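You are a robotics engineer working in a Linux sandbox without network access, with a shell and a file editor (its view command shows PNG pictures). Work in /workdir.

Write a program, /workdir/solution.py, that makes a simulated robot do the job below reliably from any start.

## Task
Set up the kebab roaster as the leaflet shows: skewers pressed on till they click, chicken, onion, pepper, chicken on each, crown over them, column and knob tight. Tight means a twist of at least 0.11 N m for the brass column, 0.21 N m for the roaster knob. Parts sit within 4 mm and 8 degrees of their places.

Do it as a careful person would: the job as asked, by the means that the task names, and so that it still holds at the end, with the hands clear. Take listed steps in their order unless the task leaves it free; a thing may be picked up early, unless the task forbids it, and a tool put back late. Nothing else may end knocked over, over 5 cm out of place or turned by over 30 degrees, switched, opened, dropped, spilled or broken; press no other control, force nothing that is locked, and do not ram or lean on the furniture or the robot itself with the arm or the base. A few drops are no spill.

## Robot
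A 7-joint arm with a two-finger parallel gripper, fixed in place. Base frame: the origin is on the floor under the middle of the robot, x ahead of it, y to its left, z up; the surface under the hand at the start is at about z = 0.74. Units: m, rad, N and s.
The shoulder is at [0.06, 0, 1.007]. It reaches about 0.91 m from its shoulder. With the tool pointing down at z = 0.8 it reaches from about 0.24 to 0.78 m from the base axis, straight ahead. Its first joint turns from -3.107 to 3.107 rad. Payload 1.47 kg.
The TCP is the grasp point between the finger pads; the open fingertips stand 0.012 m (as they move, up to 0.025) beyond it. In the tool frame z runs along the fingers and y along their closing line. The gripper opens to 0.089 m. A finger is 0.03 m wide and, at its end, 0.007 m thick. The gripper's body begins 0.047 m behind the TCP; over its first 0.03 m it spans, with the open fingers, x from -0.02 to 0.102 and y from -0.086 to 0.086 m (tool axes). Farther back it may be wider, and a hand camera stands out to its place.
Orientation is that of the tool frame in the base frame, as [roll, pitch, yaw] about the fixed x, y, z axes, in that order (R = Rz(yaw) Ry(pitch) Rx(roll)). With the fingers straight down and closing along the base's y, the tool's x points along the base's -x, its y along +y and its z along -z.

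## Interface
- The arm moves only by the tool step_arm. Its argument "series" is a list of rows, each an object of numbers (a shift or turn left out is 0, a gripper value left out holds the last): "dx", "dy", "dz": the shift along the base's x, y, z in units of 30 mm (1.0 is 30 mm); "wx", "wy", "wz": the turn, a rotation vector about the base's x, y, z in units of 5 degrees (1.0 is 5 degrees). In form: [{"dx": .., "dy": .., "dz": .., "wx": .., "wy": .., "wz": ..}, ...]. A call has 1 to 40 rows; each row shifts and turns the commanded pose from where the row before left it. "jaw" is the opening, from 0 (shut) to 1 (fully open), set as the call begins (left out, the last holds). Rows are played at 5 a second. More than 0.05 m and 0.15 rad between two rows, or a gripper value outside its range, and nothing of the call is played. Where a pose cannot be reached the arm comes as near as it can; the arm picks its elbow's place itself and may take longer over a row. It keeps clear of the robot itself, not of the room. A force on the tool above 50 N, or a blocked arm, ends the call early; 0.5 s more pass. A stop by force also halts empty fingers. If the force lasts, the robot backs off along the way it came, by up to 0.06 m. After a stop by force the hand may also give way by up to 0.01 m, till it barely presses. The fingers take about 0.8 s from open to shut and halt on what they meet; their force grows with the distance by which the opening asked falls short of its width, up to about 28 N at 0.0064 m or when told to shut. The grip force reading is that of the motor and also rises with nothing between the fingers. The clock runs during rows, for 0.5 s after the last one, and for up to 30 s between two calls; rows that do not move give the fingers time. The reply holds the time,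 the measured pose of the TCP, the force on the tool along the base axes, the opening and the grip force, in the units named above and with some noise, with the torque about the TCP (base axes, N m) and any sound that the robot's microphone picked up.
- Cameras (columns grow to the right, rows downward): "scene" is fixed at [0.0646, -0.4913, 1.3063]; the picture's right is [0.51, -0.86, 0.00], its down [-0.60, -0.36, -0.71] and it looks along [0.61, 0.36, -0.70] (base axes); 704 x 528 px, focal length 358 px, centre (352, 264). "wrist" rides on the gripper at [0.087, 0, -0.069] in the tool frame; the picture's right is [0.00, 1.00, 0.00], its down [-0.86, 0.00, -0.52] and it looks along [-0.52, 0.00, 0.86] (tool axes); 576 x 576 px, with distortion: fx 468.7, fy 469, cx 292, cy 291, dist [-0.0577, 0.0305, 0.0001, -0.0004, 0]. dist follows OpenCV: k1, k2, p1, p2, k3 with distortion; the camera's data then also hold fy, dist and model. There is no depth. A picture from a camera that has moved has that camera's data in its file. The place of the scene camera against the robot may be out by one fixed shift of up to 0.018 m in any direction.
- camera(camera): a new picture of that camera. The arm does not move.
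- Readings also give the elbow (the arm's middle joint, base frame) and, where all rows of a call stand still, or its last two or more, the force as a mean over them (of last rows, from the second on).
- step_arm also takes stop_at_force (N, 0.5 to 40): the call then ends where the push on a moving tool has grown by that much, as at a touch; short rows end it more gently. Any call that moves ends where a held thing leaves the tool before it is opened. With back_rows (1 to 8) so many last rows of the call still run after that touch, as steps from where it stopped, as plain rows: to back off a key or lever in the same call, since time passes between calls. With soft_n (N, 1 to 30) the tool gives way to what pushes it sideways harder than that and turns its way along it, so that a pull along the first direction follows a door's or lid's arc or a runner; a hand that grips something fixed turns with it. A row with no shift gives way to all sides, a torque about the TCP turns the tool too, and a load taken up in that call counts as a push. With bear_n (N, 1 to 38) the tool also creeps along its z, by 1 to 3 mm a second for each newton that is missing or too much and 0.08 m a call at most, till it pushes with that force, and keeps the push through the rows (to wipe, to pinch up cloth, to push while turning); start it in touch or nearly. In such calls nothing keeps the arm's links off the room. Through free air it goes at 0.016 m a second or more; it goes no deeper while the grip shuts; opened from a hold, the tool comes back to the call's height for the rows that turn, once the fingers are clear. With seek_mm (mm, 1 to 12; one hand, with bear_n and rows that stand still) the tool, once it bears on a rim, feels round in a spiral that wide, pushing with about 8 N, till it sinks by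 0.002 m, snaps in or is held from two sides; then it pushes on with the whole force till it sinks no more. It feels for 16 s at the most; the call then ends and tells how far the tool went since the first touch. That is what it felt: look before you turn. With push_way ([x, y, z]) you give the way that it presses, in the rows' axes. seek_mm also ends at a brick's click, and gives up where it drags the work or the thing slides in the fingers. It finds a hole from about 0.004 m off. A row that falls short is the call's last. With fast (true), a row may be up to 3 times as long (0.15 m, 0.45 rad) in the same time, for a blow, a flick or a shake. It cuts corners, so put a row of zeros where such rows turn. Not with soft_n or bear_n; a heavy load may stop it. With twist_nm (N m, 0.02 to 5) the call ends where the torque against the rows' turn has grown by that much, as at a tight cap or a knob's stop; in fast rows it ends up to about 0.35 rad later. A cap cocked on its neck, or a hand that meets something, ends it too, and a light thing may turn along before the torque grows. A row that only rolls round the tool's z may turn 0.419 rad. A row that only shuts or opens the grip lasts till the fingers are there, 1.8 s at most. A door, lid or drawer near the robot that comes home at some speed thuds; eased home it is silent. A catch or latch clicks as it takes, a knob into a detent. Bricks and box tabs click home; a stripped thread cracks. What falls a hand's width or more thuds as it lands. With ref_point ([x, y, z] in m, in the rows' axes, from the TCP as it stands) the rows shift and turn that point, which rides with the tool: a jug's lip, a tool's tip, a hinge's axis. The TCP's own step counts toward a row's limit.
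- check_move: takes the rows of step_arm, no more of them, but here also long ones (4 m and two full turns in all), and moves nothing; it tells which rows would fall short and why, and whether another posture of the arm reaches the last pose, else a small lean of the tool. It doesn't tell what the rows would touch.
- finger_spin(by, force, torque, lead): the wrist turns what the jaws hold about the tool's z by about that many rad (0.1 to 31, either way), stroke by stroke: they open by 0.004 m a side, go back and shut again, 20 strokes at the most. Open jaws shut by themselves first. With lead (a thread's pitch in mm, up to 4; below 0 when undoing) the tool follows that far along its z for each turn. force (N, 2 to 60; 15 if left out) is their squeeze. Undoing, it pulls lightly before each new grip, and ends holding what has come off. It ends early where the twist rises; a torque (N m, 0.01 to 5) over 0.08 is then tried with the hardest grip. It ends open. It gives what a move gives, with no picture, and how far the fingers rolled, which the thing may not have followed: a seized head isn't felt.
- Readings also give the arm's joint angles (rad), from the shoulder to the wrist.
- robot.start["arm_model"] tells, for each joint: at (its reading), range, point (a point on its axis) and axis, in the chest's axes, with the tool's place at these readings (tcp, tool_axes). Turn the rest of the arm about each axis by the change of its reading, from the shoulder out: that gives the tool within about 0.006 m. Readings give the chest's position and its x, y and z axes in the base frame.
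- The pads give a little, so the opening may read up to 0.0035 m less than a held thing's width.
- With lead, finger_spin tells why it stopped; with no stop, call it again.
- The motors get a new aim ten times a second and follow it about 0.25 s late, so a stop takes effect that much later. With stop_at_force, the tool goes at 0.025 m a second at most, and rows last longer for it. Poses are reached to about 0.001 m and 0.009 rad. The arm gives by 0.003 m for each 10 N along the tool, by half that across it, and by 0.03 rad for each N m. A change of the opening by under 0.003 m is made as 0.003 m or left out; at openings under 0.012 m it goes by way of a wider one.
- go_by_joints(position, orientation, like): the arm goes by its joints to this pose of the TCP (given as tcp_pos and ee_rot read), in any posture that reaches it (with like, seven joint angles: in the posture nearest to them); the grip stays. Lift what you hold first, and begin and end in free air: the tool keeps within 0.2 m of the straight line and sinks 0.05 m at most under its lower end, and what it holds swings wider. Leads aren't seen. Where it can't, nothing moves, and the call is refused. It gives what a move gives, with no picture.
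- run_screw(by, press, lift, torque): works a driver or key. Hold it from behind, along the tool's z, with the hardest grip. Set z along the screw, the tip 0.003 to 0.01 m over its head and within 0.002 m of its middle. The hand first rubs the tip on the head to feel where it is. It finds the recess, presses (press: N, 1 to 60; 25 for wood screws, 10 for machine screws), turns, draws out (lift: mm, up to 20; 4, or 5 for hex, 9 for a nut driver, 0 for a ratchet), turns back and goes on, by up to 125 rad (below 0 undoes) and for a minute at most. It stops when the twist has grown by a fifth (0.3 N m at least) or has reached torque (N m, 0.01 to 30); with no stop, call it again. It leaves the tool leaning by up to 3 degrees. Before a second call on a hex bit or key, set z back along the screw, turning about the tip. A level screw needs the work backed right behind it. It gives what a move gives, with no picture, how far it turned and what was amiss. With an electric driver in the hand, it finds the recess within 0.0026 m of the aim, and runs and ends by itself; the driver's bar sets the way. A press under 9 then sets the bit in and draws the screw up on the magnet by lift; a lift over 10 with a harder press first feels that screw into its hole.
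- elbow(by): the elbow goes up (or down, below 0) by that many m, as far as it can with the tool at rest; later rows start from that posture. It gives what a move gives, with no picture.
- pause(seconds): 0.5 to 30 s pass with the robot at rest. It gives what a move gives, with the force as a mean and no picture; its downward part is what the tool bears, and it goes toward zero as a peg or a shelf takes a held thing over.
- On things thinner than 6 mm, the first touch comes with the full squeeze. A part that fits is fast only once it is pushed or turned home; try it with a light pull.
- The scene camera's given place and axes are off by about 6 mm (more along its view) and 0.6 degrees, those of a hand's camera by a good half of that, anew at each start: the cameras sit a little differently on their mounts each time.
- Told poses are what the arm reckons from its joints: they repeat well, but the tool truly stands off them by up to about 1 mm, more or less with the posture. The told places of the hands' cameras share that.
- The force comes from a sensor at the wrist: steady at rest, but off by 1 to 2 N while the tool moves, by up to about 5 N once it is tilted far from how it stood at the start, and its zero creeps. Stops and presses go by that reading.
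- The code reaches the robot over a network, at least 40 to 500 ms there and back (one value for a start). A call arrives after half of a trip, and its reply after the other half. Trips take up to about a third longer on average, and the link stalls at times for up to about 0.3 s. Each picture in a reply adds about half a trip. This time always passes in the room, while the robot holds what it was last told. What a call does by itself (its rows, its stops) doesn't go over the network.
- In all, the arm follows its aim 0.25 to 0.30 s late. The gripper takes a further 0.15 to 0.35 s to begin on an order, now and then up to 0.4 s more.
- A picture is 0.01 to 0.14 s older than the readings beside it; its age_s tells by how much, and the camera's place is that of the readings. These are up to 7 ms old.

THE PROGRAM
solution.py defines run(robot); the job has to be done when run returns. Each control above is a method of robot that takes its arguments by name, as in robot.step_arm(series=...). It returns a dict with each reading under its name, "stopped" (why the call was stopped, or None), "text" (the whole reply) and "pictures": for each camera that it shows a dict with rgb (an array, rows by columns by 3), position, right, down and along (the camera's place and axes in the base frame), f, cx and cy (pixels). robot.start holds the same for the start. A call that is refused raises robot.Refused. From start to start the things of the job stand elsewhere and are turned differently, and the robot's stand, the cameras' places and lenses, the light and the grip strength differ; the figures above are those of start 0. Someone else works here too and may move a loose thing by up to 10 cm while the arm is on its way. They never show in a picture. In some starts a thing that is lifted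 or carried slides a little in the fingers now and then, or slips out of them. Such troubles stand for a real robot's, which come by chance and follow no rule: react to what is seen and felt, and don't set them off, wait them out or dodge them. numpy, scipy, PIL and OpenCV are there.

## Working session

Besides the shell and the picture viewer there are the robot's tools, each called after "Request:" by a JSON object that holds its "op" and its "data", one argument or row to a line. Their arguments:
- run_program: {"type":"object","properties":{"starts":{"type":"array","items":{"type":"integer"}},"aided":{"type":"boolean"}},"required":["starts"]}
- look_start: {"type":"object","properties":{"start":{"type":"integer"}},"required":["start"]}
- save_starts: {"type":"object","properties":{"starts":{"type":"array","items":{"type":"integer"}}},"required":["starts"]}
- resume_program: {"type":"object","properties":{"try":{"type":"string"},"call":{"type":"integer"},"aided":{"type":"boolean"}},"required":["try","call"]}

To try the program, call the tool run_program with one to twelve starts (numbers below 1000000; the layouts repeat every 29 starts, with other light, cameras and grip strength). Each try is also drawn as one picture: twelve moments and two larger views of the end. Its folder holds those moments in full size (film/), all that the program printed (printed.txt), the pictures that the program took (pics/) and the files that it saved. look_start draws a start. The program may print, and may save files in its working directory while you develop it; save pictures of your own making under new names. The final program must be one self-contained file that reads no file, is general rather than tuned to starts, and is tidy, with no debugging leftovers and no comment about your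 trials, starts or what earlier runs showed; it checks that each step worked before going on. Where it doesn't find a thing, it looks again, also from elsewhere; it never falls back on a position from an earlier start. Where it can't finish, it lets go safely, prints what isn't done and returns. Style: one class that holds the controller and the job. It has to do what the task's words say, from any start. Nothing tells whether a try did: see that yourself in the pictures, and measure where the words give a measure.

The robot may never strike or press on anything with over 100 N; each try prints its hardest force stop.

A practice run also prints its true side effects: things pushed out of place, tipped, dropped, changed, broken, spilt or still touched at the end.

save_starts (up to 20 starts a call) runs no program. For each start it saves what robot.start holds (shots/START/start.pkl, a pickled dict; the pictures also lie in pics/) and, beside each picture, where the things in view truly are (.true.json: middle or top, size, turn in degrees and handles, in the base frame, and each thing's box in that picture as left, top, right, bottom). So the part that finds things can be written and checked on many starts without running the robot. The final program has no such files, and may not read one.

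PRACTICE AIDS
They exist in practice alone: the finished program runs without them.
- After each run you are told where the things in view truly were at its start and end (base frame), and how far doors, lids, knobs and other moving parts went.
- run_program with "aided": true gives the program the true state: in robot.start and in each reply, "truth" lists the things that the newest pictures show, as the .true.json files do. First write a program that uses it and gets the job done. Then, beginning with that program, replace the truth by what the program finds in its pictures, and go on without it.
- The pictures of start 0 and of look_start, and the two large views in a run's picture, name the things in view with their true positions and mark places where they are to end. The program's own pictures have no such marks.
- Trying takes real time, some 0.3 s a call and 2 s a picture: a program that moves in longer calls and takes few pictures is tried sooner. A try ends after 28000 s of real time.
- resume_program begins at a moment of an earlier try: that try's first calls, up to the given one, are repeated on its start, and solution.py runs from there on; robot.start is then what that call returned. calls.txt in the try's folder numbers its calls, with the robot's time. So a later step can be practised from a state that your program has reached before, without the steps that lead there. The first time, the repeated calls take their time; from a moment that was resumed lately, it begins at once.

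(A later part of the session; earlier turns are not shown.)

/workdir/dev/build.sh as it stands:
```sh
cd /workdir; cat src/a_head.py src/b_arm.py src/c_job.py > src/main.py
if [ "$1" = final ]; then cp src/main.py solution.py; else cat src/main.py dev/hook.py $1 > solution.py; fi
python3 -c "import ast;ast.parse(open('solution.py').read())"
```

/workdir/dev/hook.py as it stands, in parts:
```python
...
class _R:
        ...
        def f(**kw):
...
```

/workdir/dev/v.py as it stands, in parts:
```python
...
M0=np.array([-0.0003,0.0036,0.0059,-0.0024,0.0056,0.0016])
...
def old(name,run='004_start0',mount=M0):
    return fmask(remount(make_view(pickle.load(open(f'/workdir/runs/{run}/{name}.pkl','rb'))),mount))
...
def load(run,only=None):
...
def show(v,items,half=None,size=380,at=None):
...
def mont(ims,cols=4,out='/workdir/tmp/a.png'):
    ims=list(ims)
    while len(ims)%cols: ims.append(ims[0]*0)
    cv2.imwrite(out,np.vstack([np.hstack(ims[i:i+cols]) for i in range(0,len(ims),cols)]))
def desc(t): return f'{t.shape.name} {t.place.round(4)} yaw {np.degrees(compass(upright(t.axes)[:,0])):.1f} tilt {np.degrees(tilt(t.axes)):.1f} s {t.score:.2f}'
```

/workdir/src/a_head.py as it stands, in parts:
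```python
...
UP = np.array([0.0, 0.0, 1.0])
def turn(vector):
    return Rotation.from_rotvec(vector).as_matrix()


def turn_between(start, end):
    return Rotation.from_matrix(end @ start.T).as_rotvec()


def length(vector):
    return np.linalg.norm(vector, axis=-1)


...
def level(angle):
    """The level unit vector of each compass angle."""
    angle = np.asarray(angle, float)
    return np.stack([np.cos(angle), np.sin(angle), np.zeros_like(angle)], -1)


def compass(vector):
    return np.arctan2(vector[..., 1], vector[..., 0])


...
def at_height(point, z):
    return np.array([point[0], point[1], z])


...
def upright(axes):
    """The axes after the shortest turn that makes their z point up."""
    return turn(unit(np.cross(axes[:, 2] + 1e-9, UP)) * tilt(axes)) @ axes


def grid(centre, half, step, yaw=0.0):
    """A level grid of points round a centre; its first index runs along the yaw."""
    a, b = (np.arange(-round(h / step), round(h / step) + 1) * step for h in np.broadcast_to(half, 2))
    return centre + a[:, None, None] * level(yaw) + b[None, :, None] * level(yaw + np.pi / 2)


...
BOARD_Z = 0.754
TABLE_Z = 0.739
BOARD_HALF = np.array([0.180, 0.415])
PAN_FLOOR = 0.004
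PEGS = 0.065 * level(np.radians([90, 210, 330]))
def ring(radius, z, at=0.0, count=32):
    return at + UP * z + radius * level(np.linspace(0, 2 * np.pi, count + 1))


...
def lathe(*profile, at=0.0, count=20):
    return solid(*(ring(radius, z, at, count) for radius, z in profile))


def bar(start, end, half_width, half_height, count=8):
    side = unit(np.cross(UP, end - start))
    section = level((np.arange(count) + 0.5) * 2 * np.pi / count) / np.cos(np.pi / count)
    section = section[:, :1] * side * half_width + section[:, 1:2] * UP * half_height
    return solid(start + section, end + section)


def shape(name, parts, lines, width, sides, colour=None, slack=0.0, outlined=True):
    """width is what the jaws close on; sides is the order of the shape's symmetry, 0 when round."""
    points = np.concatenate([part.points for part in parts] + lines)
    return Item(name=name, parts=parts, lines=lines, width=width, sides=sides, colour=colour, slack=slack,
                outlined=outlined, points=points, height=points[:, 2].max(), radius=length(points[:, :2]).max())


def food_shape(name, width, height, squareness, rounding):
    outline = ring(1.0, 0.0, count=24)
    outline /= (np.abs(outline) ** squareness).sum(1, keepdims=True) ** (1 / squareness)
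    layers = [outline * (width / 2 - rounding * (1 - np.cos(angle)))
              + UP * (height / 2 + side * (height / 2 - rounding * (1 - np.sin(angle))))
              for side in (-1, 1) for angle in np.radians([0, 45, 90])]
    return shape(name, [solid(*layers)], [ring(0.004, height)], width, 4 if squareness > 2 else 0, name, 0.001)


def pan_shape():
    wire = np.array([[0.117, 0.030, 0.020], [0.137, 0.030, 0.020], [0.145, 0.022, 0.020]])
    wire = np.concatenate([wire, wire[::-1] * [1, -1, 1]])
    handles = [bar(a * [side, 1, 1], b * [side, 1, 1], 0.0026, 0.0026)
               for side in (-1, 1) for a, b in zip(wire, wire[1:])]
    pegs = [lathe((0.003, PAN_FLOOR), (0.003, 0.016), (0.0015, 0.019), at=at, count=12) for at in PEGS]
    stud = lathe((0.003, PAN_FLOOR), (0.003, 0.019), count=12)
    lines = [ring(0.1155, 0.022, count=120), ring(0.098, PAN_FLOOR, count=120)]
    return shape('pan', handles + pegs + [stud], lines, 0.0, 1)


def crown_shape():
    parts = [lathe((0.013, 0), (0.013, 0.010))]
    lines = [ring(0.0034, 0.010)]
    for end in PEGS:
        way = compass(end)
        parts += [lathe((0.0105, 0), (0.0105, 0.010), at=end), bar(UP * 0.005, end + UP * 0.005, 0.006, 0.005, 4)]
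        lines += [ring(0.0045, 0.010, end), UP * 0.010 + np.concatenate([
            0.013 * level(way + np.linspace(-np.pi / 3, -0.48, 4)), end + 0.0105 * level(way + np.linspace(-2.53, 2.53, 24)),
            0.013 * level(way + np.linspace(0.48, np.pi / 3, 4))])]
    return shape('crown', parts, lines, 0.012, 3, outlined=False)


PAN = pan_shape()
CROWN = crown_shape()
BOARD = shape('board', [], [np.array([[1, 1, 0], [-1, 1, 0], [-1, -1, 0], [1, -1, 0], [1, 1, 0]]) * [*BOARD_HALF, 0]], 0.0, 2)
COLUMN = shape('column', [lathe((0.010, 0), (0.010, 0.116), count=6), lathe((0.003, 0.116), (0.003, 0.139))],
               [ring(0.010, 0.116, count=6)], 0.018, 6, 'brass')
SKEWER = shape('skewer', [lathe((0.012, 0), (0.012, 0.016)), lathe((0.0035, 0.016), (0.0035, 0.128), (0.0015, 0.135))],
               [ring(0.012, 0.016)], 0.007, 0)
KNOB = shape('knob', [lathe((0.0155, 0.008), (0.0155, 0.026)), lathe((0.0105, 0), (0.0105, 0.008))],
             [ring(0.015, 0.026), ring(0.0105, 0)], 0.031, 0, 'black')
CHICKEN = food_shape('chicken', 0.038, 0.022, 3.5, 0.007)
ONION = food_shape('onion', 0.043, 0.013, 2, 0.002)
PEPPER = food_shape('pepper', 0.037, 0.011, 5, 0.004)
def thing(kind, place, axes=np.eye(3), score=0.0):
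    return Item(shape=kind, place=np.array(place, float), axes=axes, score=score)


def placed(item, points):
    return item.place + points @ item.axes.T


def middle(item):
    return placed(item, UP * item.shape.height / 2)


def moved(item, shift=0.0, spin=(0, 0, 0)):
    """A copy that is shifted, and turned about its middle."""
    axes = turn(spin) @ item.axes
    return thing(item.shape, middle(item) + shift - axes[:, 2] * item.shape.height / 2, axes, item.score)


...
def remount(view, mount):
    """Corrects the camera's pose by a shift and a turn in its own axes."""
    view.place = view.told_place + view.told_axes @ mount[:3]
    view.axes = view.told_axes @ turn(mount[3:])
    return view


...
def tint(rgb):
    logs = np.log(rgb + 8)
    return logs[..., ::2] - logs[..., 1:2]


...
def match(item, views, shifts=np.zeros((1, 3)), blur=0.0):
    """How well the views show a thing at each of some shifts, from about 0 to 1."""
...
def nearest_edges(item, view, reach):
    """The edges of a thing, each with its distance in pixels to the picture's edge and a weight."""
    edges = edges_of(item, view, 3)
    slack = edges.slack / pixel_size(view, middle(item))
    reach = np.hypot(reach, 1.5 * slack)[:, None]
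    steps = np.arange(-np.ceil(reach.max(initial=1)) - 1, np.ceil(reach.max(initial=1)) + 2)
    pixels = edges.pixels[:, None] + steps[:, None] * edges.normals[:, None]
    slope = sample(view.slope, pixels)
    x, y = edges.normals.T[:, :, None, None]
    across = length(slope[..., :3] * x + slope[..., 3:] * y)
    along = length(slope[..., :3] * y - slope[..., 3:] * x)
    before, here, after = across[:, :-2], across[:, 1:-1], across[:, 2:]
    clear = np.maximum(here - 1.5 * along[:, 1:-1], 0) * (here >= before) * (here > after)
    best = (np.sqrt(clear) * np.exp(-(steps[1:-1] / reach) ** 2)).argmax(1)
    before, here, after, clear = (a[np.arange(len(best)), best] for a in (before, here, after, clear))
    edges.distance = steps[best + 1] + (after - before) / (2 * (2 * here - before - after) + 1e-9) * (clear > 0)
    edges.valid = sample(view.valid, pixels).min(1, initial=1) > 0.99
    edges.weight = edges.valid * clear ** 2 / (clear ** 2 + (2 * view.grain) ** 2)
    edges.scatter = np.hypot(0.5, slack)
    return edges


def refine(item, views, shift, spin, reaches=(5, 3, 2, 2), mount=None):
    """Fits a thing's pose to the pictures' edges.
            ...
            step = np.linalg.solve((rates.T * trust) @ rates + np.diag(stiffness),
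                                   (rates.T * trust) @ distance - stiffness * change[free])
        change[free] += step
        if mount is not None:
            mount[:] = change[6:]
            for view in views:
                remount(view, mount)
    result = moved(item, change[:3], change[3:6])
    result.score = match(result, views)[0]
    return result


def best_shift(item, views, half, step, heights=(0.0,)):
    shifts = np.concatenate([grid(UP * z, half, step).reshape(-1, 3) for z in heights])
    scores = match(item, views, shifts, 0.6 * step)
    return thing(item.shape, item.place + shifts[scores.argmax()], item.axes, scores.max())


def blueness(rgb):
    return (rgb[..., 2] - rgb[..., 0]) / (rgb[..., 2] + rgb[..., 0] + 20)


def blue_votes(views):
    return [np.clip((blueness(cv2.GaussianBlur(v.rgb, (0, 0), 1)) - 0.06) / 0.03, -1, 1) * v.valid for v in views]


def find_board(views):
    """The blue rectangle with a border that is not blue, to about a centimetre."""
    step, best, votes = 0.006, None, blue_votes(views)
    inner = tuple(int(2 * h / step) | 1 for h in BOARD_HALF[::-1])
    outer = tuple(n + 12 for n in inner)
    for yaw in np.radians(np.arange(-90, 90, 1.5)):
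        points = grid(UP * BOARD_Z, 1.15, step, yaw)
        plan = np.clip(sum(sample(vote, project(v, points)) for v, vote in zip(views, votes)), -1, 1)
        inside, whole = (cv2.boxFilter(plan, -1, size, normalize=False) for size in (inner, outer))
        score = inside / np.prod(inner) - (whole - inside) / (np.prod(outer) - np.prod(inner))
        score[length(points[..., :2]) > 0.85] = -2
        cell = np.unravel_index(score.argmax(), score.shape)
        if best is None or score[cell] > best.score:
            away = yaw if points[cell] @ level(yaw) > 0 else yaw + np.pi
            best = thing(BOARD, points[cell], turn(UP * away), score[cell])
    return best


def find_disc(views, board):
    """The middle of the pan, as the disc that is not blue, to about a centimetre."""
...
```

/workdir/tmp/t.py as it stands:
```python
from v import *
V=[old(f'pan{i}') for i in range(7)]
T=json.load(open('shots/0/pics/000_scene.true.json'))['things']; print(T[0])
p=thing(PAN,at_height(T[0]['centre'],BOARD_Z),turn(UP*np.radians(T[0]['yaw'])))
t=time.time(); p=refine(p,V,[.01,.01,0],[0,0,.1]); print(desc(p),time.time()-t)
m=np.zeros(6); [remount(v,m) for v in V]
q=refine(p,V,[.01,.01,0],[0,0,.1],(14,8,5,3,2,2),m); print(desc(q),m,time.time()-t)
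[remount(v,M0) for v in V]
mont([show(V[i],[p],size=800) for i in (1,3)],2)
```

View /workdir/tmp/a.png

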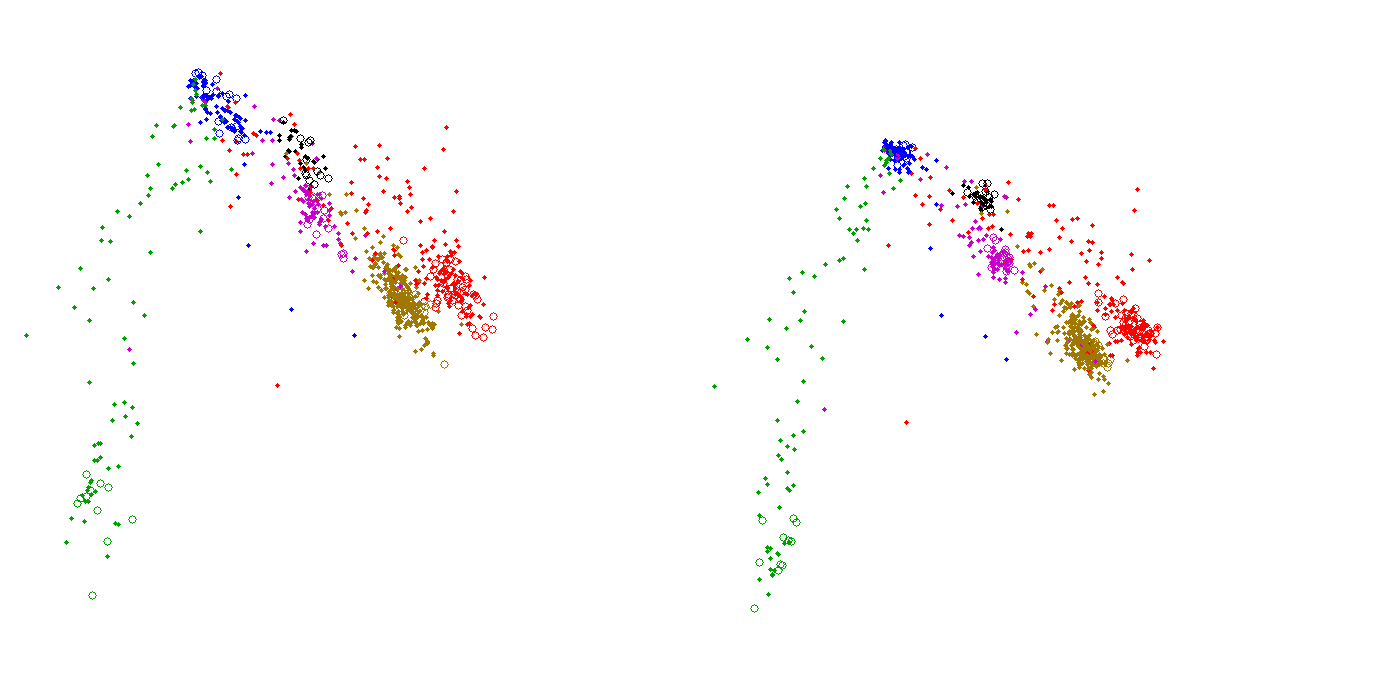

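```bash
cd /workdir && mv tmp/t.py dev/t.py && python3 dev/t.py
```

```text
{'name': 'roaster pan', 'centre': [0.47, -0.08, 0.766], 'size': [0.296, 0.226, 0.024], 'yaw': -89.0, 'tilt': 0, 'foot_top_z': [0.754, 0.778], 'box': [227, 220, 348, 296]}
pan [ 0.4699 -0.0801  0.754 ] yaw -88.8 tilt 0.0 s 0.44 0.422260046005249
pan [ 0.47   -0.0798  0.754 ] yaw -89.7 tilt 0.0 s 0.36 [ 0.0008 -0.0036  0.0052 -0.026  -0.0019  0.0091] 0.7812511920928955
```

View /workdir/tmp/a.png

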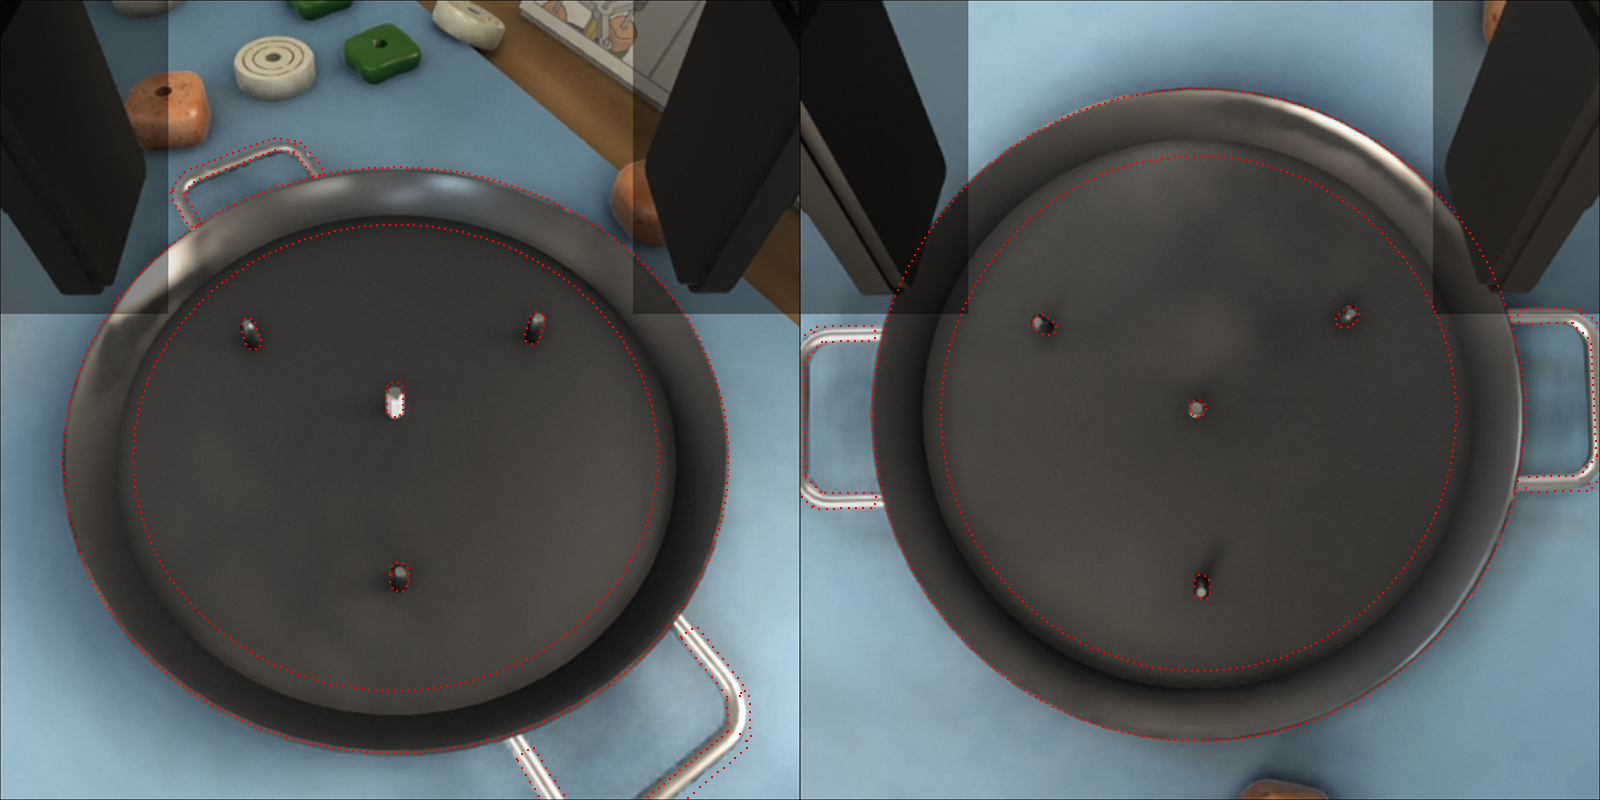

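```bash
cd /workdir
cat >> dev/v.py <<'E'
def tune(f,x,steps=(0.001,0.0005,0.0002)):
    x=np.array(x,float); b=f(x)
    for s in steps:
        for it in range(6):
            imp=False
            for i in range(len(x)):
                for d in (s,-s):
                    while True:
                        y=x.copy(); y[i]+=d; c=f(y)
                        if c>b+1e-4: x,b,imp=y,c,True
                        else: break
            if not imp: break
    return x,b
def fitq(t,V):
    s=n=0
    for v in V:
        e=nearest_edges(t,v,3); s+=(e.weight/(1+e.distance**2)).sum(); n+=e.valid.sum()
    return s/n
E
cat > dev/t.py <<'E'
from v import *
V=[old(f'pan{i}') for i in range(7)]
P=np.array([0.47,-0.08,0.754]); A=turn(UP*np.radians(-88.9))
for r,z in((0.1155,.022),(0.104,.004)):
    print(tune(lambda x:fitq(thing(shape('p',[],[ring(x[0],x[1],count=120)],0,0),P+[x[2],x[3],0],A),V),[r,z,0,0]))
def H(x):
    wire=np.array([[0.117,x[0],x[1]],[x[2]-x[4],x[5],x[3]],[x[2]-x[4]*.293,x[5]-x[4]*.293,x[3]],[x[2],x[5]-x[4],x[3]]]); wire=np.concatenate([wire,wire[::-1]*[1,-1,1]])
    return thing(shape('p',[bar(a*[s,1,1],b*[s,1,1],x[6],x[6]) for s in(-1,1) for a,b in zip(wire,wire[1:])],[],0,0),P,A@turn(UP*x[7]*7))
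x,b=tune(lambda x:fitq(H(x),V),[.03,.018,.145,.018,.008,.03,.0026,0]); print(x,b)
h=H(x)
mont([show(V[i],[h],0.045,400,placed(h,np.array([s*.13,0,.02]))) for i in (0,1,2,5) for s in(-1,1)],4)
E
python3 dev/t.py
```

```text
(array([0.1155, 0.022 , 0.    , 0.    ]), np.float64(0.5628038906486404))
(array([ 0.1042,  0.0046, -0.0003, -0.0003]), np.float64(0.6316711023224968))
[0.0298 0.021  0.1462 0.0178 0.01   0.0302 0.002  0.0006] 0.40095298299016585
```

View /workdir/tmp/a.png

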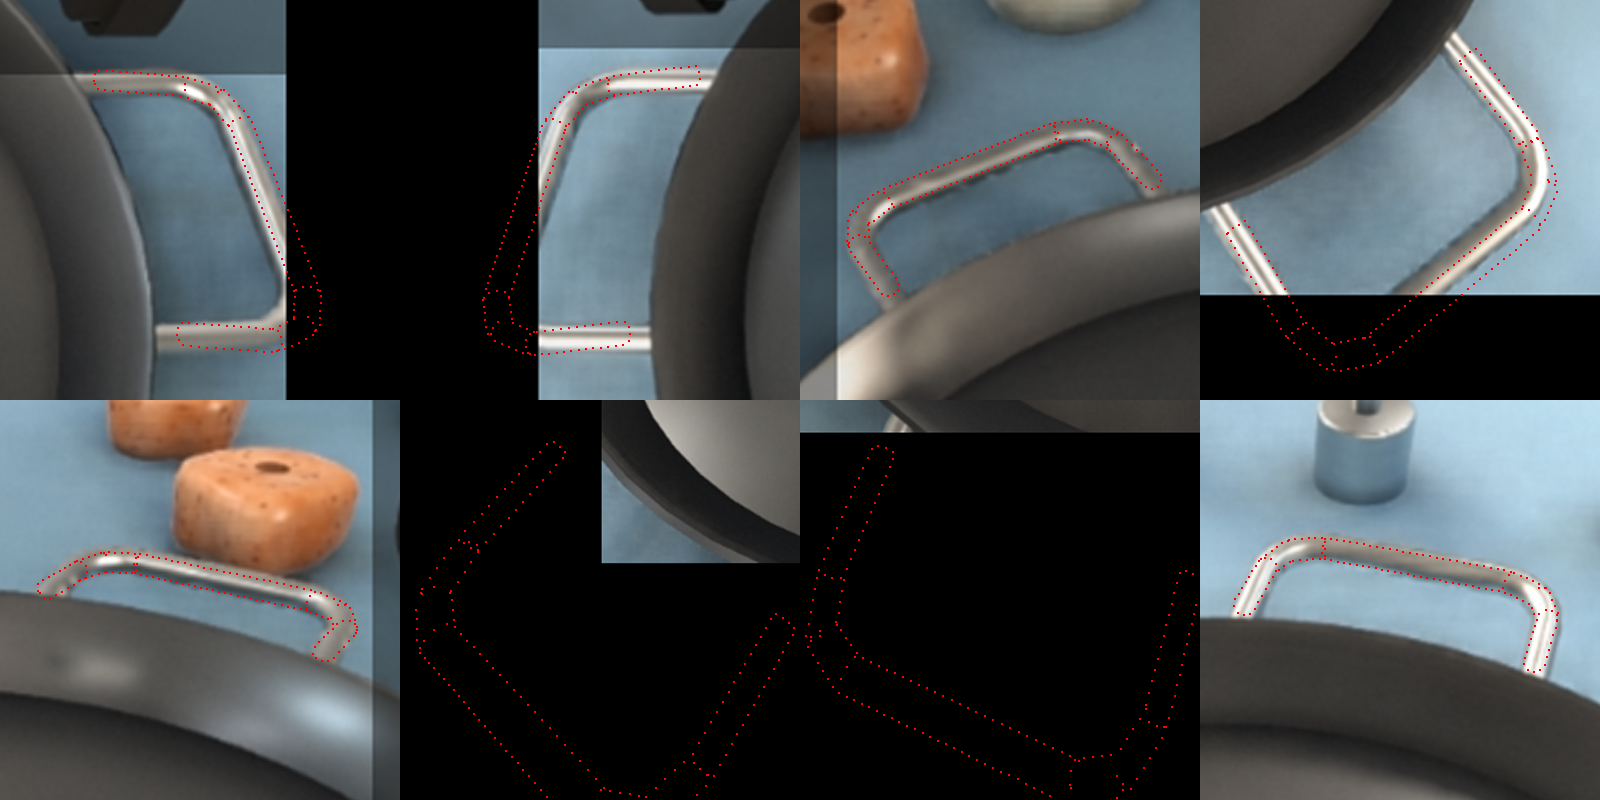

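```bash
cd /workdir && cat > dev/t.py <<'E'
from v import *
V=[old(f'pan{i}') for i in range(7)]
P=np.array([0.47,-0.08,0.754]); A=turn(UP*np.radians(-88.9))
def H(x):
    wire=np.array([[0.113,x[0],x[1]],[x[2]-x[3],x[0],x[1]],[x[2]-x[3]*.293,x[0]-x[3]*.293,x[1]],[x[2],x[0]-x[3],x[1]]]); wire=np.concatenate([wire,wire[::-1]*[1,-1,1]])
    return thing(shape('p',[bar(a*[s,1,1],b*[s,1,1],x[4],x[4]) for s in(-1,1) for a,b in zip(wire,wire[1:])],[],0,0),P,A@turn(UP*x[5]*7))
x,b=tune(lambda x:fitq(H(x),V),[.03,.020,.143,.010,.0025,0],(.0005,.0002)); print(x,b)
VC=[old(f'col{i}') for i in range(5)]; VK=[old(f'kn{i}') for i in range(4)]; VR=[old(f'cr{i}') for i in range(3)]
F=[.004,.004,0]
c=max((refine(thing(COLUMN,[.5745,-.2825,.754],turn(UP*a)),VC,F,[0,0,.2]) for a in np.radians([0,15,30,45])),key=lambda t:t.score); print(desc(c))
s=refine(thing(SKEWER,[.4995,-.2845,.754]),VC+VR,F,0); print(desc(s))
k=refine(thing(KNOB,[.6304,-.4136,.754]),VK,F,0); print(desc(k))
r=max((best_shift(thing(CROWN,[.3634,-.4168,.754],turn(UP*a)),VR,.006,.003) for a in np.radians(np.arange(0,120,4))),key=lambda t:t.score); print(desc(r)); r=refine(r,VR,F,[0,0,.1]); print(desc(r))
def Q(t,V,f,x): print(t.shape.name,tune(lambda x:fitq(thing(f(x),t.place,t.axes),V),x,(.0005,.0002)))
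Q(c,VC,lambda x:shape('',[lathe((x[0],x[1]),(x[0],x[2]),count=6),lathe((x[3],x[2]),(x[3],x[4]))],[ring(x[0],x[2],count=6)],0,0),[.01,0,.116,.003,.139])
Q(s,VC+VR,lambda x:shape('',[lathe((x[0],x[1]),(x[0],x[2])),lathe((x[3],x[2]),(x[3],x[4]),(x[5],x[6]))],[ring(x[0],x[2])],0,0),[.012,0,.016,.0035,.128,.0015,.135])
Q(k,VK,lambda x:shape('',[lathe((x[0],x[1]),(x[0],x[2]),(x[3],x[4])),lathe((x[5],x[6]),(x[5],x[1]))],[ring(x[3],x[4])],0,0),[.0155,.008,.025,.0145,.026,.0105,0])
Q(r,VR,lambda x:shape('',[],[ring(x[0],x[1])]+[ring(x[2],x[1],e*x[3]/.065) for e in PEGS],0,0),[.0034,.01,.0045,.065])
mont([show(VC[i],[c],0.06) for i in (1,3)]+[show(VC[i],[s],0.06) for i in (1,3)]+[show(VK[i],[k],0.025) for i in (1,3)]+[show(VR[i],[r],0.07) for i in (0,1)],4)
E
python3 dev/t.py
```

```text
[0.03   0.0195 0.144  0.011  0.002  0.0005] 0.41650873786656034
column [ 0.5742 -0.2828  0.754 ] yaw 1.4 tilt 0.0 s 0.71
skewer [ 0.4992 -0.285   0.754 ] yaw 0.0 tilt 0.0 s 0.60
knob [ 0.6299 -0.4141  0.754 ] yaw 0.0 tilt 0.0 s 0.67
crown [ 0.3634 -0.4168  0.754 ] yaw 72.0 tilt 0.0 s 0.70
crown [ 0.3631 -0.4168  0.754 ] yaw 71.4 tilt 0.0 s 0.73
column (array([ 0.01  , -0.001 ,  0.116 ,  0.003 ,  0.1387]), np.float64(0.6766997770543897))
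skewer (array([ 0.012 , -0.001 ,  0.0165,  0.0033,  0.1283,  0.0015,  0.1345]), np.float64(0.5215188850702797))
knob (array([0.0155, 0.0086, 0.0258, 0.0144, 0.0255, 0.011 , 0.    ]), np.float64(0.6164135746186902))
crown (array([0.0034, 0.0095, 0.0048, 0.065 ]), np.float64(0.887961494456065))
```

View /workdir/tmp/a.png

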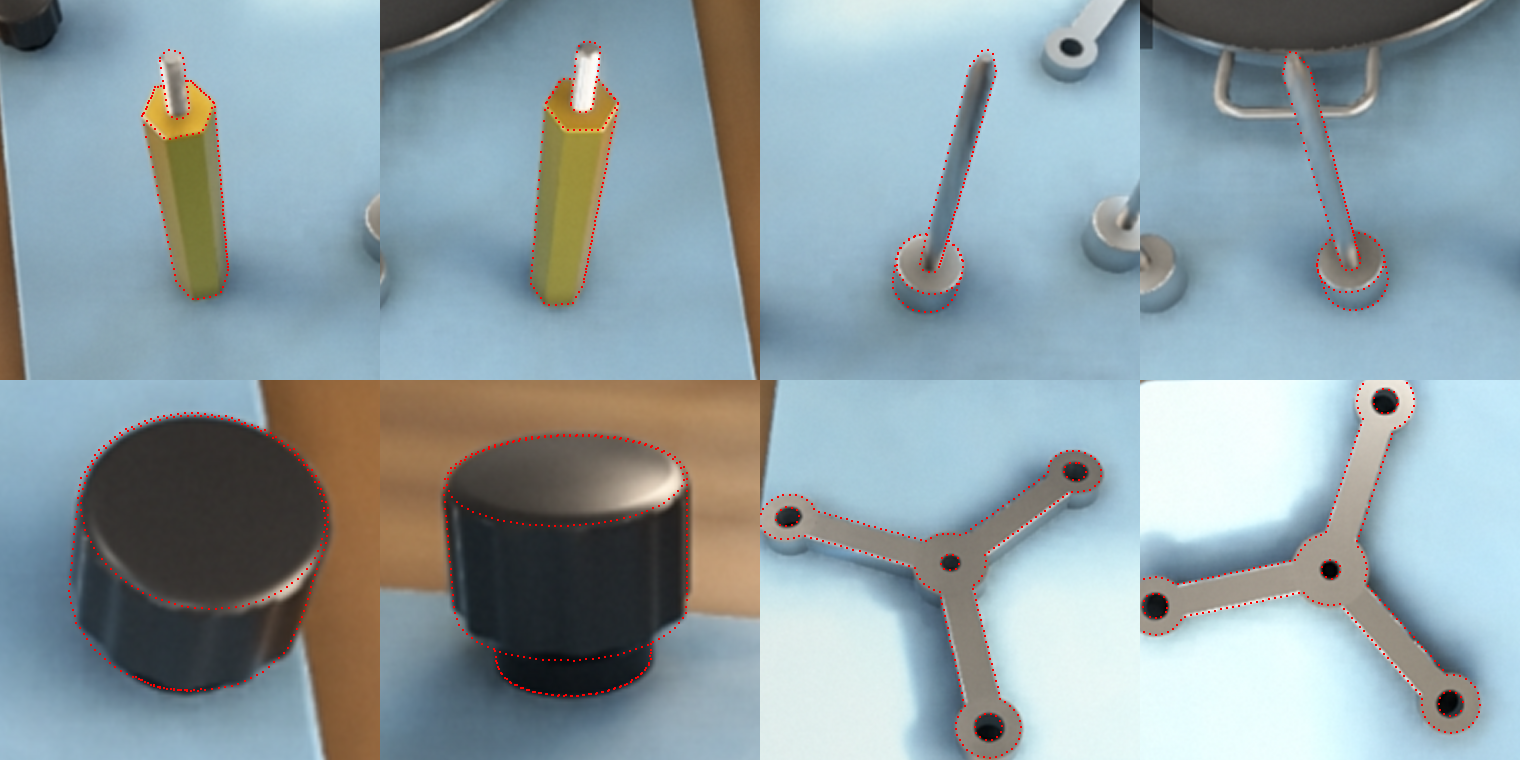

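```bash
cd /workdir && python3 - <<'E'
s=open('src/a_head.py').read()
s=s.replace('''    wire = np.array([[0.117, 0.030, 0.020], [0.137, 0.030, 0.020], [0.145, 0.022, 0.020]])
''','''    wire = np.array([[0.113, 0.030, 0.0195], [0.137, 0.030, 0.0195], [0.144, 0.023, 0.0195]])
''').replace('0.0026, 0.0026)','0.0023, 0.0023)').replace('ring(0.098, PAN_FLOOR, count=120)','ring(0.1042, 0.0045, count=120)')
s=s.replace('''KNOB = shape('knob', [lathe((0.0155, 0.008), (0.0155, 0.026)), lathe((0.0105, 0), (0.0105, 0.008))],
             [ring(0.015, 0.026), ring(0.0105, 0)], 0.031, 0, 'black')''','''KNOB = shape('knob', [lathe((0.0155, 0.0085), (0.0155, 0.025), (0.0144, 0.026)), lathe((0.011, 0), (0.011, 0.0085))],
             [ring(0.0144, 0.026), ring(0.011, 0)], 0.031, 0, 'black')''')
s=s.replace('ring(0.0045, 0.010, end)','ring(0.0047, 0.010, end)').replace('[ring(0.004, height)], width','[ring(0.004, height)] * 3, width')
s=s.replace("result.score = match(result, views)[0]","result.score = match(result, views, blur=0.6 * item.shape.slack)[0]")
s=s.replace('''def blueness(rgb):''','''def best(items, count=None):
    ranked = sorted(items, key=lambda item: -item.score)
    return ranked[:count] if count else ranked[0]


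def yaws(kind, step):
    """Turns about the upright that move the shape's outermost point by about a step each."""
    if not kind.sides:
        return [np.eye(3)]
    period = 2 * np.pi / kind.sides
    return [turn(UP * yaw) for yaw in np.linspace(0, period, int(np.ceil(period * kind.radius / step)), endpoint=False)]


def support(board, place):
    """The point of the board or of the table under a place."""
    on_board = (np.abs((place - board.place) @ board.axes)[:2] < BOARD_HALF).all()
    return at_height(place, BOARD_Z if on_board else TABLE_Z)


def search(kind, views, board, cells):
    """The likeliest things of a kind in some squares of 8 cm, the best first."""
    found = []
    for cell in cells:
        item = best(best_shift(thing(kind, support(board, cell), axes), views, 0.04, 0.004)
                    for axes in yaws(kind, 0.02 if kind.colour else 0.008))
        found.append(item)
    distinct = []
    for item in best((refine(item, views, 0.005, 0.1, (4, 2)) for item in best(found, 16)), 16):
        if all(length((item.place - other.place)[:2]) > 0.027 for other in distinct):
            distinct.append(item)
    return distinct


def fit_standing(item, views, place, half=0.012):
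    """The thing as it would stand upright near a place."""
    guesses = [best_shift(thing(item.shape, place, axes), views, half, 0.002) for axes in yaws(item.shape, 0.005)]
    return best(refine(guess, views, [0.004, 0.004, 0], [0, 0, 0.3]) for guess in best(guesses, 2))


def fit_lying(item, views, most):
    """The thing in whatever way it lies near where it was seen, tilted by up to so much."""
    guesses, step = [], min(0.35, 0.008 / item.shape.radius)
    for lean in np.arange(0, most + step / 2, step):
        for way in np.linspace(0, 2 * np.pi, int(2 * np.pi * abs(np.sin(lean)) / step) + 1, endpoint=False):
            for axes in yaws(item.shape, 0.012) if most > 1 else [upright(item.axes)]:
                guess = moved(item, spin=turn_between(item.axes, turn(level(way) * lean) @ axes))
                guesses.append(best_shift(guess, views, 0.009, 0.003, np.arange(-3, 4) * 0.004))
    return best(refine(guess, views, 0.006, 0.5, (7, 5, 3, 2, 2)) for guess in best(guesses, 12))


def fit_pan(kind, views, place, mount=None):
    """The pan, with whatever is on it, from a middle that is known to a centimetre or two."""
    disc = best_shift(thing(RIM, place), views, 0.024, 0.004)
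    disc = refine(disc, views, [0.01, 0.01, 0], 0, (14, 10, 6, 4, 3, 2), mount)
    guesses = [best_shift(thing(kind, disc.place, axes), views[-3:], 0, 0.003) for axes in yaws(kind, 0.006)]
    return refine(best(refine(guess, views, [0.002, 0.002, 0], [0, 0, 0.05]) for guess in best(guesses, 6)),
                  views, [0.002, 0.002, 0], [0, 0, 0.05], (3, 2, 2), mount)


def blueness(rgb):''')
s=s.replace("PAN = pan_shape()\n","PAN = pan_shape()\nRIM = shape('rim', [], PAN.lines[:1], 0.0, 0)\n")
s=s.replace("    best = (np.sqrt(clear)","    peak = (np.sqrt(clear)").replace("a[np.arange(len(best)), best]","a[np.arange(len(peak)), peak]").replace("steps[best + 1]","steps[peak + 1]")
s=s.replace('''    step, best, votes = 0.006, None, blue_votes(views)''','''    step, found, votes = 0.006, [], blue_votes(views)''').replace('''        if best is None or score[cell] > best.score:
            away = yaw if points[cell] @ level(yaw) > 0 else yaw + np.pi
            best = thing(BOARD, points[cell], turn(UP * away), score[cell])
    return best
''','''        away = yaw if points[cell] @ level(yaw) > 0 else yaw + np.pi
        found.append(thing(BOARD, points[cell], turn(UP * away), score[cell]))
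    return best(found)
''')
open('src/a_head.py','w').write(s)
E
sh dev/build.sh
cat >> dev/v.py <<'E'
NAMES={'roaster pan':'pan','chicken chunk':'chicken','onion round':'onion','green pepper chunk':'pepper'}
def truth(n):
    T=json.load(open(f'/workdir/shots/{n%29}/pics/000_scene.true.json'))['things']
    for t in T: t['name']=NAMES.get(t['name'],'crown' if 'crown' in t['name'] else 'skewer' if 'skewer' in t['name'] else t['name'])
    return T
def err(it,T):
    L=[t for t in T if t['name']==it.shape.name]
    if not L: return ''
    t=min(L,key=lambda t:length(middle(it)-t['centre'])); return f" | err {(1000*(middle(it)-t['centre'])).round(1)} yaw {t['yaw']} tilt {t['tilt']}"
E
cat > dev/t.py <<'E'
from v import *
V=[old(f'pan{i}',mount=np.zeros(6)) for i in range(7)]
m=np.zeros(6); t=time.time(); print(desc(fit_pan(PAN,V,np.array([.48,-.07,.754]),m)),m-M0,time.time()-t)
for n in (29,37):
    V=load(f'007_start{n}'); T=truth(n); b=find_board(V[:3]); m=np.zeros(6); t=time.time()
    p=fit_pan(PAN,V[:8],find_disc(V[:3],b),m); print(desc(p),err(p,T),m,time.time()-t)
    print([(1000*(refine(p,[v],[.002,.002,0],[0,0,.05]).place-p.place))[:2].round(1).tolist() for v in V[3:8]])
    b2=refine(b,V[:3],[.02,.02,0],[0,0,.05],(14,8,4,2)); print(desc(b),desc(b2))
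    for v in V: v.board_tint=np.median(np.concatenate([tint(u.rgb[blueness(u.rgb)>.08]) for u in V[:3]]),0)
    cells=grid(b2.place,BOARD_HALF+0.07,0.08,compass(b2.axes[:,0])).reshape(-1,3)
    for k,c in ((COLUMN,1),(SKEWER,3),(KNOB,1),(CROWN,1),(CHICKEN,6),(ONION,3),(PEPPER,3)):
        t=time.time(); R=search(k,V[:3],b2,cells); print(k.name,round(time.time()-t,1),[round(r.score,2) for r in R[:c+2]].__repr__().replace('np.float64',''))
        for r in R[:c]: 
            if k in(CROWN,KNOB,SKEWER): print('   ',desc(r),err(r,T))
E
python3 dev/t.py
```

```text
pan [ 0.47   -0.0803  0.754 ] yaw -89.6 tilt 0.0 s 0.54 [-0.0026 -0.0026 -0.0005 -0.0082  0.0075  0.0057] 3.9441287517547607
pan [ 0.4688 -0.0809  0.754 ] yaw -88.7 tilt 0.0 s 0.62  | err [-1.2 -0.9 -1. ] yaw -89.0 tilt 0 [ 0.0008 -0.0001  0.0032  0.0062  0.0082 -0.0023] 3.5321521759033203
[[-0.4, -0.1], [0.3, 0.4], [-0.1, -0.1], [0.1, -0.1], [0.1, 0.1]]
board [ 0.4584 -0.084   0.754 ] yaw 1.5 tilt 0.0 s 1.47 board [ 0.4597 -0.0882  0.754 ] yaw 1.2 tilt 0.0 s 0.58
column 0.8 [(0.6), (0.19), (0.17)]
skewer 0.4 [(0.59), (0.58), (0.58), (0.38), (0.27)]
    skewer [ 0.349  -0.2877  0.7536] yaw -1.1 tilt 0.4 s 0.59  | err [-0.4  0.1  0.1] yaw -89.0 tilt 0
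    skewer [ 0.4989 -0.2847  0.7543] yaw 0.7 tilt 0.2 s 0.58  | err [74.6  2.4  0.8] yaw -89.0 tilt 0
    skewer [ 0.424  -0.2863  0.7551] yaw -0.6 tilt 0.3 s 0.58  | err [-0.1  0.4  1.6] yaw -89.0 tilt 0
knob 0.4 [(0.65), (0.43), (0.4)]
    knob [ 0.6306 -0.4136  0.7562] yaw 0.1 tilt 4.1 s 0.65 
crown 5.6 [(0.71), (0.25), (0.22)]
    crown [ 0.3631 -0.4165  0.754 ] yaw 71.5 tilt 0.7 s 0.71  | err [-2.9 16.5 -0. ] yaw -169.0 tilt 0
chicken 0.6 [(0.67), (0.61), (0.6), (0.56), (0.53), (0.34), (0.3), (0.3)]
onion 0.3 [(0.69), (0.65), (0.57), (0.29), (0.28)]
pepper 0.5 [(0.61), (0.6), (0.56), (0.3), (0.28)]
pan [0.4029 0.4604 0.754 ] yaw 39.3 tilt 0.0 s 0.61  | err [-1.1  0.4 -1. ] yaw 39.0 tilt 0 [ 0.0001 -0.0007 -0.0022 -0.0023 -0.0048 -0.0033] 2.828611135482788
[[0.1, 0.2], [-0.5, 0.0], [0.2, -0.4], [-0.0, 0.1], [-0.2, -0.0]]
board [0.3479 0.4327 0.754 ] yaw 45.0 tilt 0.0 s 1.49 board [0.346  0.4373 0.754 ] yaw 45.0 tilt 0.0 s 0.50
column 0.6 [(0.18), (0.16), (0.16)]
skewer 0.3 [(0.38), (0.37), (0.28), (0.27), (0.25)]
    skewer [0.1971 0.6563 0.752 ] yaw -0.0 tilt 1.0 s 0.38  | err [-263.2  386.2   -1.5] yaw -45.0 tilt 0
    skewer [0.6534 0.1568 0.7569] yaw 0.8 tilt 2.7 s 0.37  | err [ 191.4 -114.6    3.4] yaw -45.0 tilt 0
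    skewer [0.0347 0.5051 0.753 ] yaw -0.1 tilt 2.8 s 0.28  | err [-370.   291.4   -0.5] yaw -45.0 tilt 0
knob 0.3 [(0.62), (0.38), (0.33)]
    knob [0.7278 0.3832 0.7335] yaw -0.3 tilt 2.2 s 0.62 
crown 4.5 [(0.76), (0.21), (0.18)]
    crown [0.6524 0.1575 0.7533] yaw 82.7 tilt 9.6 s 0.76  | err [-7.  15.   4.3] yaw -157.0 tilt 10
chicken 0.5 [(0.58), (0.53), (0.51), (0.51), (0.47), (0.47), (0.3), (0.27)]
onion 0.3 [(0.69), (0.59), (0.59), (0.29), (0.29)]
pepper 0.5 [(0.61), (0.41), (0.35), (0.31), (0.29)]
```

```bash
cd /workdir && cat > dev/t.py <<'E'
from v import *
V=[old(f'pan{i}') for i in range(7)]
P=np.array([0.47,-0.08,0.754]); A=turn(UP*np.radians(-88.9))
for nm,k in (('all',PAN),('rim',RIM),('floor',shape('',[],PAN.lines[1:],0,0)),('pegs',shape('',PAN.parts[-4:],[],0,0)),('floor+pegs',shape('',PAN.parts[-4:],PAN.lines[1:],0,0))):
    m=M0.copy(); [remount(v,m) for v in V]
    p=refine(thing(k,P,A),V,[.002,.002,0],[0,0,.05],(3,2,2,2,2,2),m); print(nm,desc(p),m-M0)
m=M0*0; [remount(v,m) for v in V]; p=thing(RIM,P)
for r in (14,10,6,4,3,2,2): p=refine(p,V,[.01,.01,0],0,(r,),m); print(r,desc(p),m-M0)
V=load('007_start37'); m=np.array([ 0.0001,-0.0007,-0.0022,-0.0023,-0.0048,-0.0033]); [remount(v,m) for v in V]
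s=thing(SKEWER,[.462,.271,.754]); print([match(s,[v]) for v in V[:3]],[match(s,[v],blur=.0024) for v in V[:3]])
for d in (0,.02,.04): print(desc(best_shift(moved(s,[d,d,0]),V[:3],.04,.004)))
E
python3 dev/t.py
```

```text
all pan [ 0.4696 -0.0803  0.754 ] yaw -88.7 tilt 0.0 s 0.68 [ 0.0004  0.0004  0.0002  0.0012 -0.0015  0.0018]
rim rim [ 0.4703 -0.0799  0.754 ] yaw -89.3 tilt 0.0 s 0.75 [ 0.0027  0.0006 -0.0004  0.003  -0.0123  0.0089]
floor  [ 0.4696 -0.0804  0.754 ] yaw -88.9 tilt 0.0 s 0.70 [ 0.0001 -0.0003  0.0002 -0.001  -0.0003  0.0016]
pegs  [ 0.4697 -0.0804  0.754 ] yaw -88.6 tilt 0.0 s 0.62 [ 0.0003  0.0001 -0.0002  0.0007 -0.0009 -0.0008]
floor+pegs  [ 0.4696 -0.0804  0.754 ] yaw -88.7 tilt 0.0 s 0.69 [ 0.0001 -0.0003  0.0002 -0.001  -0.0004  0.0015]
14 rim [ 0.4705 -0.0797  0.754 ] yaw 0.0 tilt 0.0 s 0.43 [-0.0015 -0.0119 -0.0033 -0.0346  0.0004  0.0035]
10 rim [ 0.4704 -0.0799  0.754 ] yaw 0.0 tilt 0.0 s 0.49 [-0.0022 -0.0131 -0.0014 -0.0423  0.0041  0.0029]
6 rim [ 0.4703 -0.08    0.754 ] yaw 0.0 tilt 0.0 s 0.52 [-0.0026 -0.0132 -0.0008 -0.0436  0.006   0.003 ]
4 rim [ 0.4702 -0.08    0.754 ] yaw 0.0 tilt 0.0 s 0.53 [-0.0028 -0.0127 -0.0006 -0.0424  0.0068  0.0033]
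3 rim [ 0.4702 -0.08    0.754 ] yaw 0.0 tilt 0.0 s 0.54 [-0.0026 -0.0117 -0.0007 -0.0391  0.0062  0.0034]
2 rim [ 0.4701 -0.0801  0.754 ] yaw 0.0 tilt 0.0 s 0.56 [-0.0019 -0.0102 -0.0007 -0.0339  0.004   0.0039]
2 rim [ 0.4702 -0.08    0.754 ] yaw 0.0 tilt 0.0 s 0.57 [-0.0009 -0.0088 -0.0007 -0.029   0.0002  0.0055]
[array([0.1628]), array([0.068]), array([0.])] [array([0.2834]), array([0.3244]), array([0.])]
skewer [0.458 0.271 0.754] yaw 0.0 tilt 0.0 s 0.41
skewer [0.458 0.271 0.754] yaw 0.0 tilt 0.0 s 0.38
skewer [0.51  0.323 0.754] yaw 0.0 tilt 0.0 s 0.38
```

```bash
cd /workdir && cat > dev/t.py <<'E'
from v import *
V=load('007_start37'); m=np.array([ 0.0001,-0.0007,-0.0022,-0.0023,-0.0048,-0.0033]); [remount(v,m) for v in V]
T=truth(37); print([t for t in T if t['name']=='skewer'])
for n in range(29): print(n,[(t['size'][2],t['tilt'],t['foot_top_z']) for t in truth(n) if t['name']=='skewer'][:1],[t['size'] for t in truth(n) if t['name'] in('pan','crown')],end='; ') if n%4==0 else 0
S=[thing(SKEWER,at_height(t['centre'],.754)) for t in T if t['name']=='skewer']
mont([show(V[i],S,.12,500) for i in (0,1,8)],3)
E
python3 dev/t.py
```

```text
[{'name': 'skewer', 'centre': [0.407, 0.216, 0.821], 'size': [0.024, 0.024, 0.135], 'yaw': -45.0, 'tilt': 0, 'foot_top_z': [0.754, 0.889], 'box': [241, 152, 266, 193]}, {'name': 'skewer', 'centre': [0.46, 0.269, 0.821], 'size': [0.024, 0.024, 0.135], 'yaw': -45.0, 'tilt': 0, 'foot_top_z': [0.754, 0.889], 'box': [224, 188, 253, 224]}]
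0 [(0.135, 0, [0.754, 0.889])] [[0.296, 0.226, 0.024], [0.135, 0.12, 0.01]]; 4 [(0.135, 0, [0.754, 0.889])] [[0.296, 0.226, 0.024], [0.135, 0.12, 0.01]]; 8 [(0.135, 0, [0.754, 0.889])] [[0.296, 0.226, 0.024], [0.135, 0.12, 0.01]]; 12 [(0.135, 0, [0.754, 0.889])] [[0.296, 0.226, 0.024], [0.135, 0.12, 0.01]]; 16 [(0.135, 0, [0.754, 0.889])] [[0.296, 0.226, 0.024], [0.135, 0.12, 0.01]]; 20 [(0.135, 0, [0.754, 0.889])] [[0.296, 0.226, 0.024], [0.135, 0.12, 0.01]]; 24 [(0.135, 0, [0.754, 0.889])] [[0.296, 0.226, 0.024], [0.135, 0.12, 0.01]]; 28 [(0.135, 0, [0.754, 0.889])] [[0.296, 0.226, 0.024], [0.135, 0.12, 0.01]]; 
```

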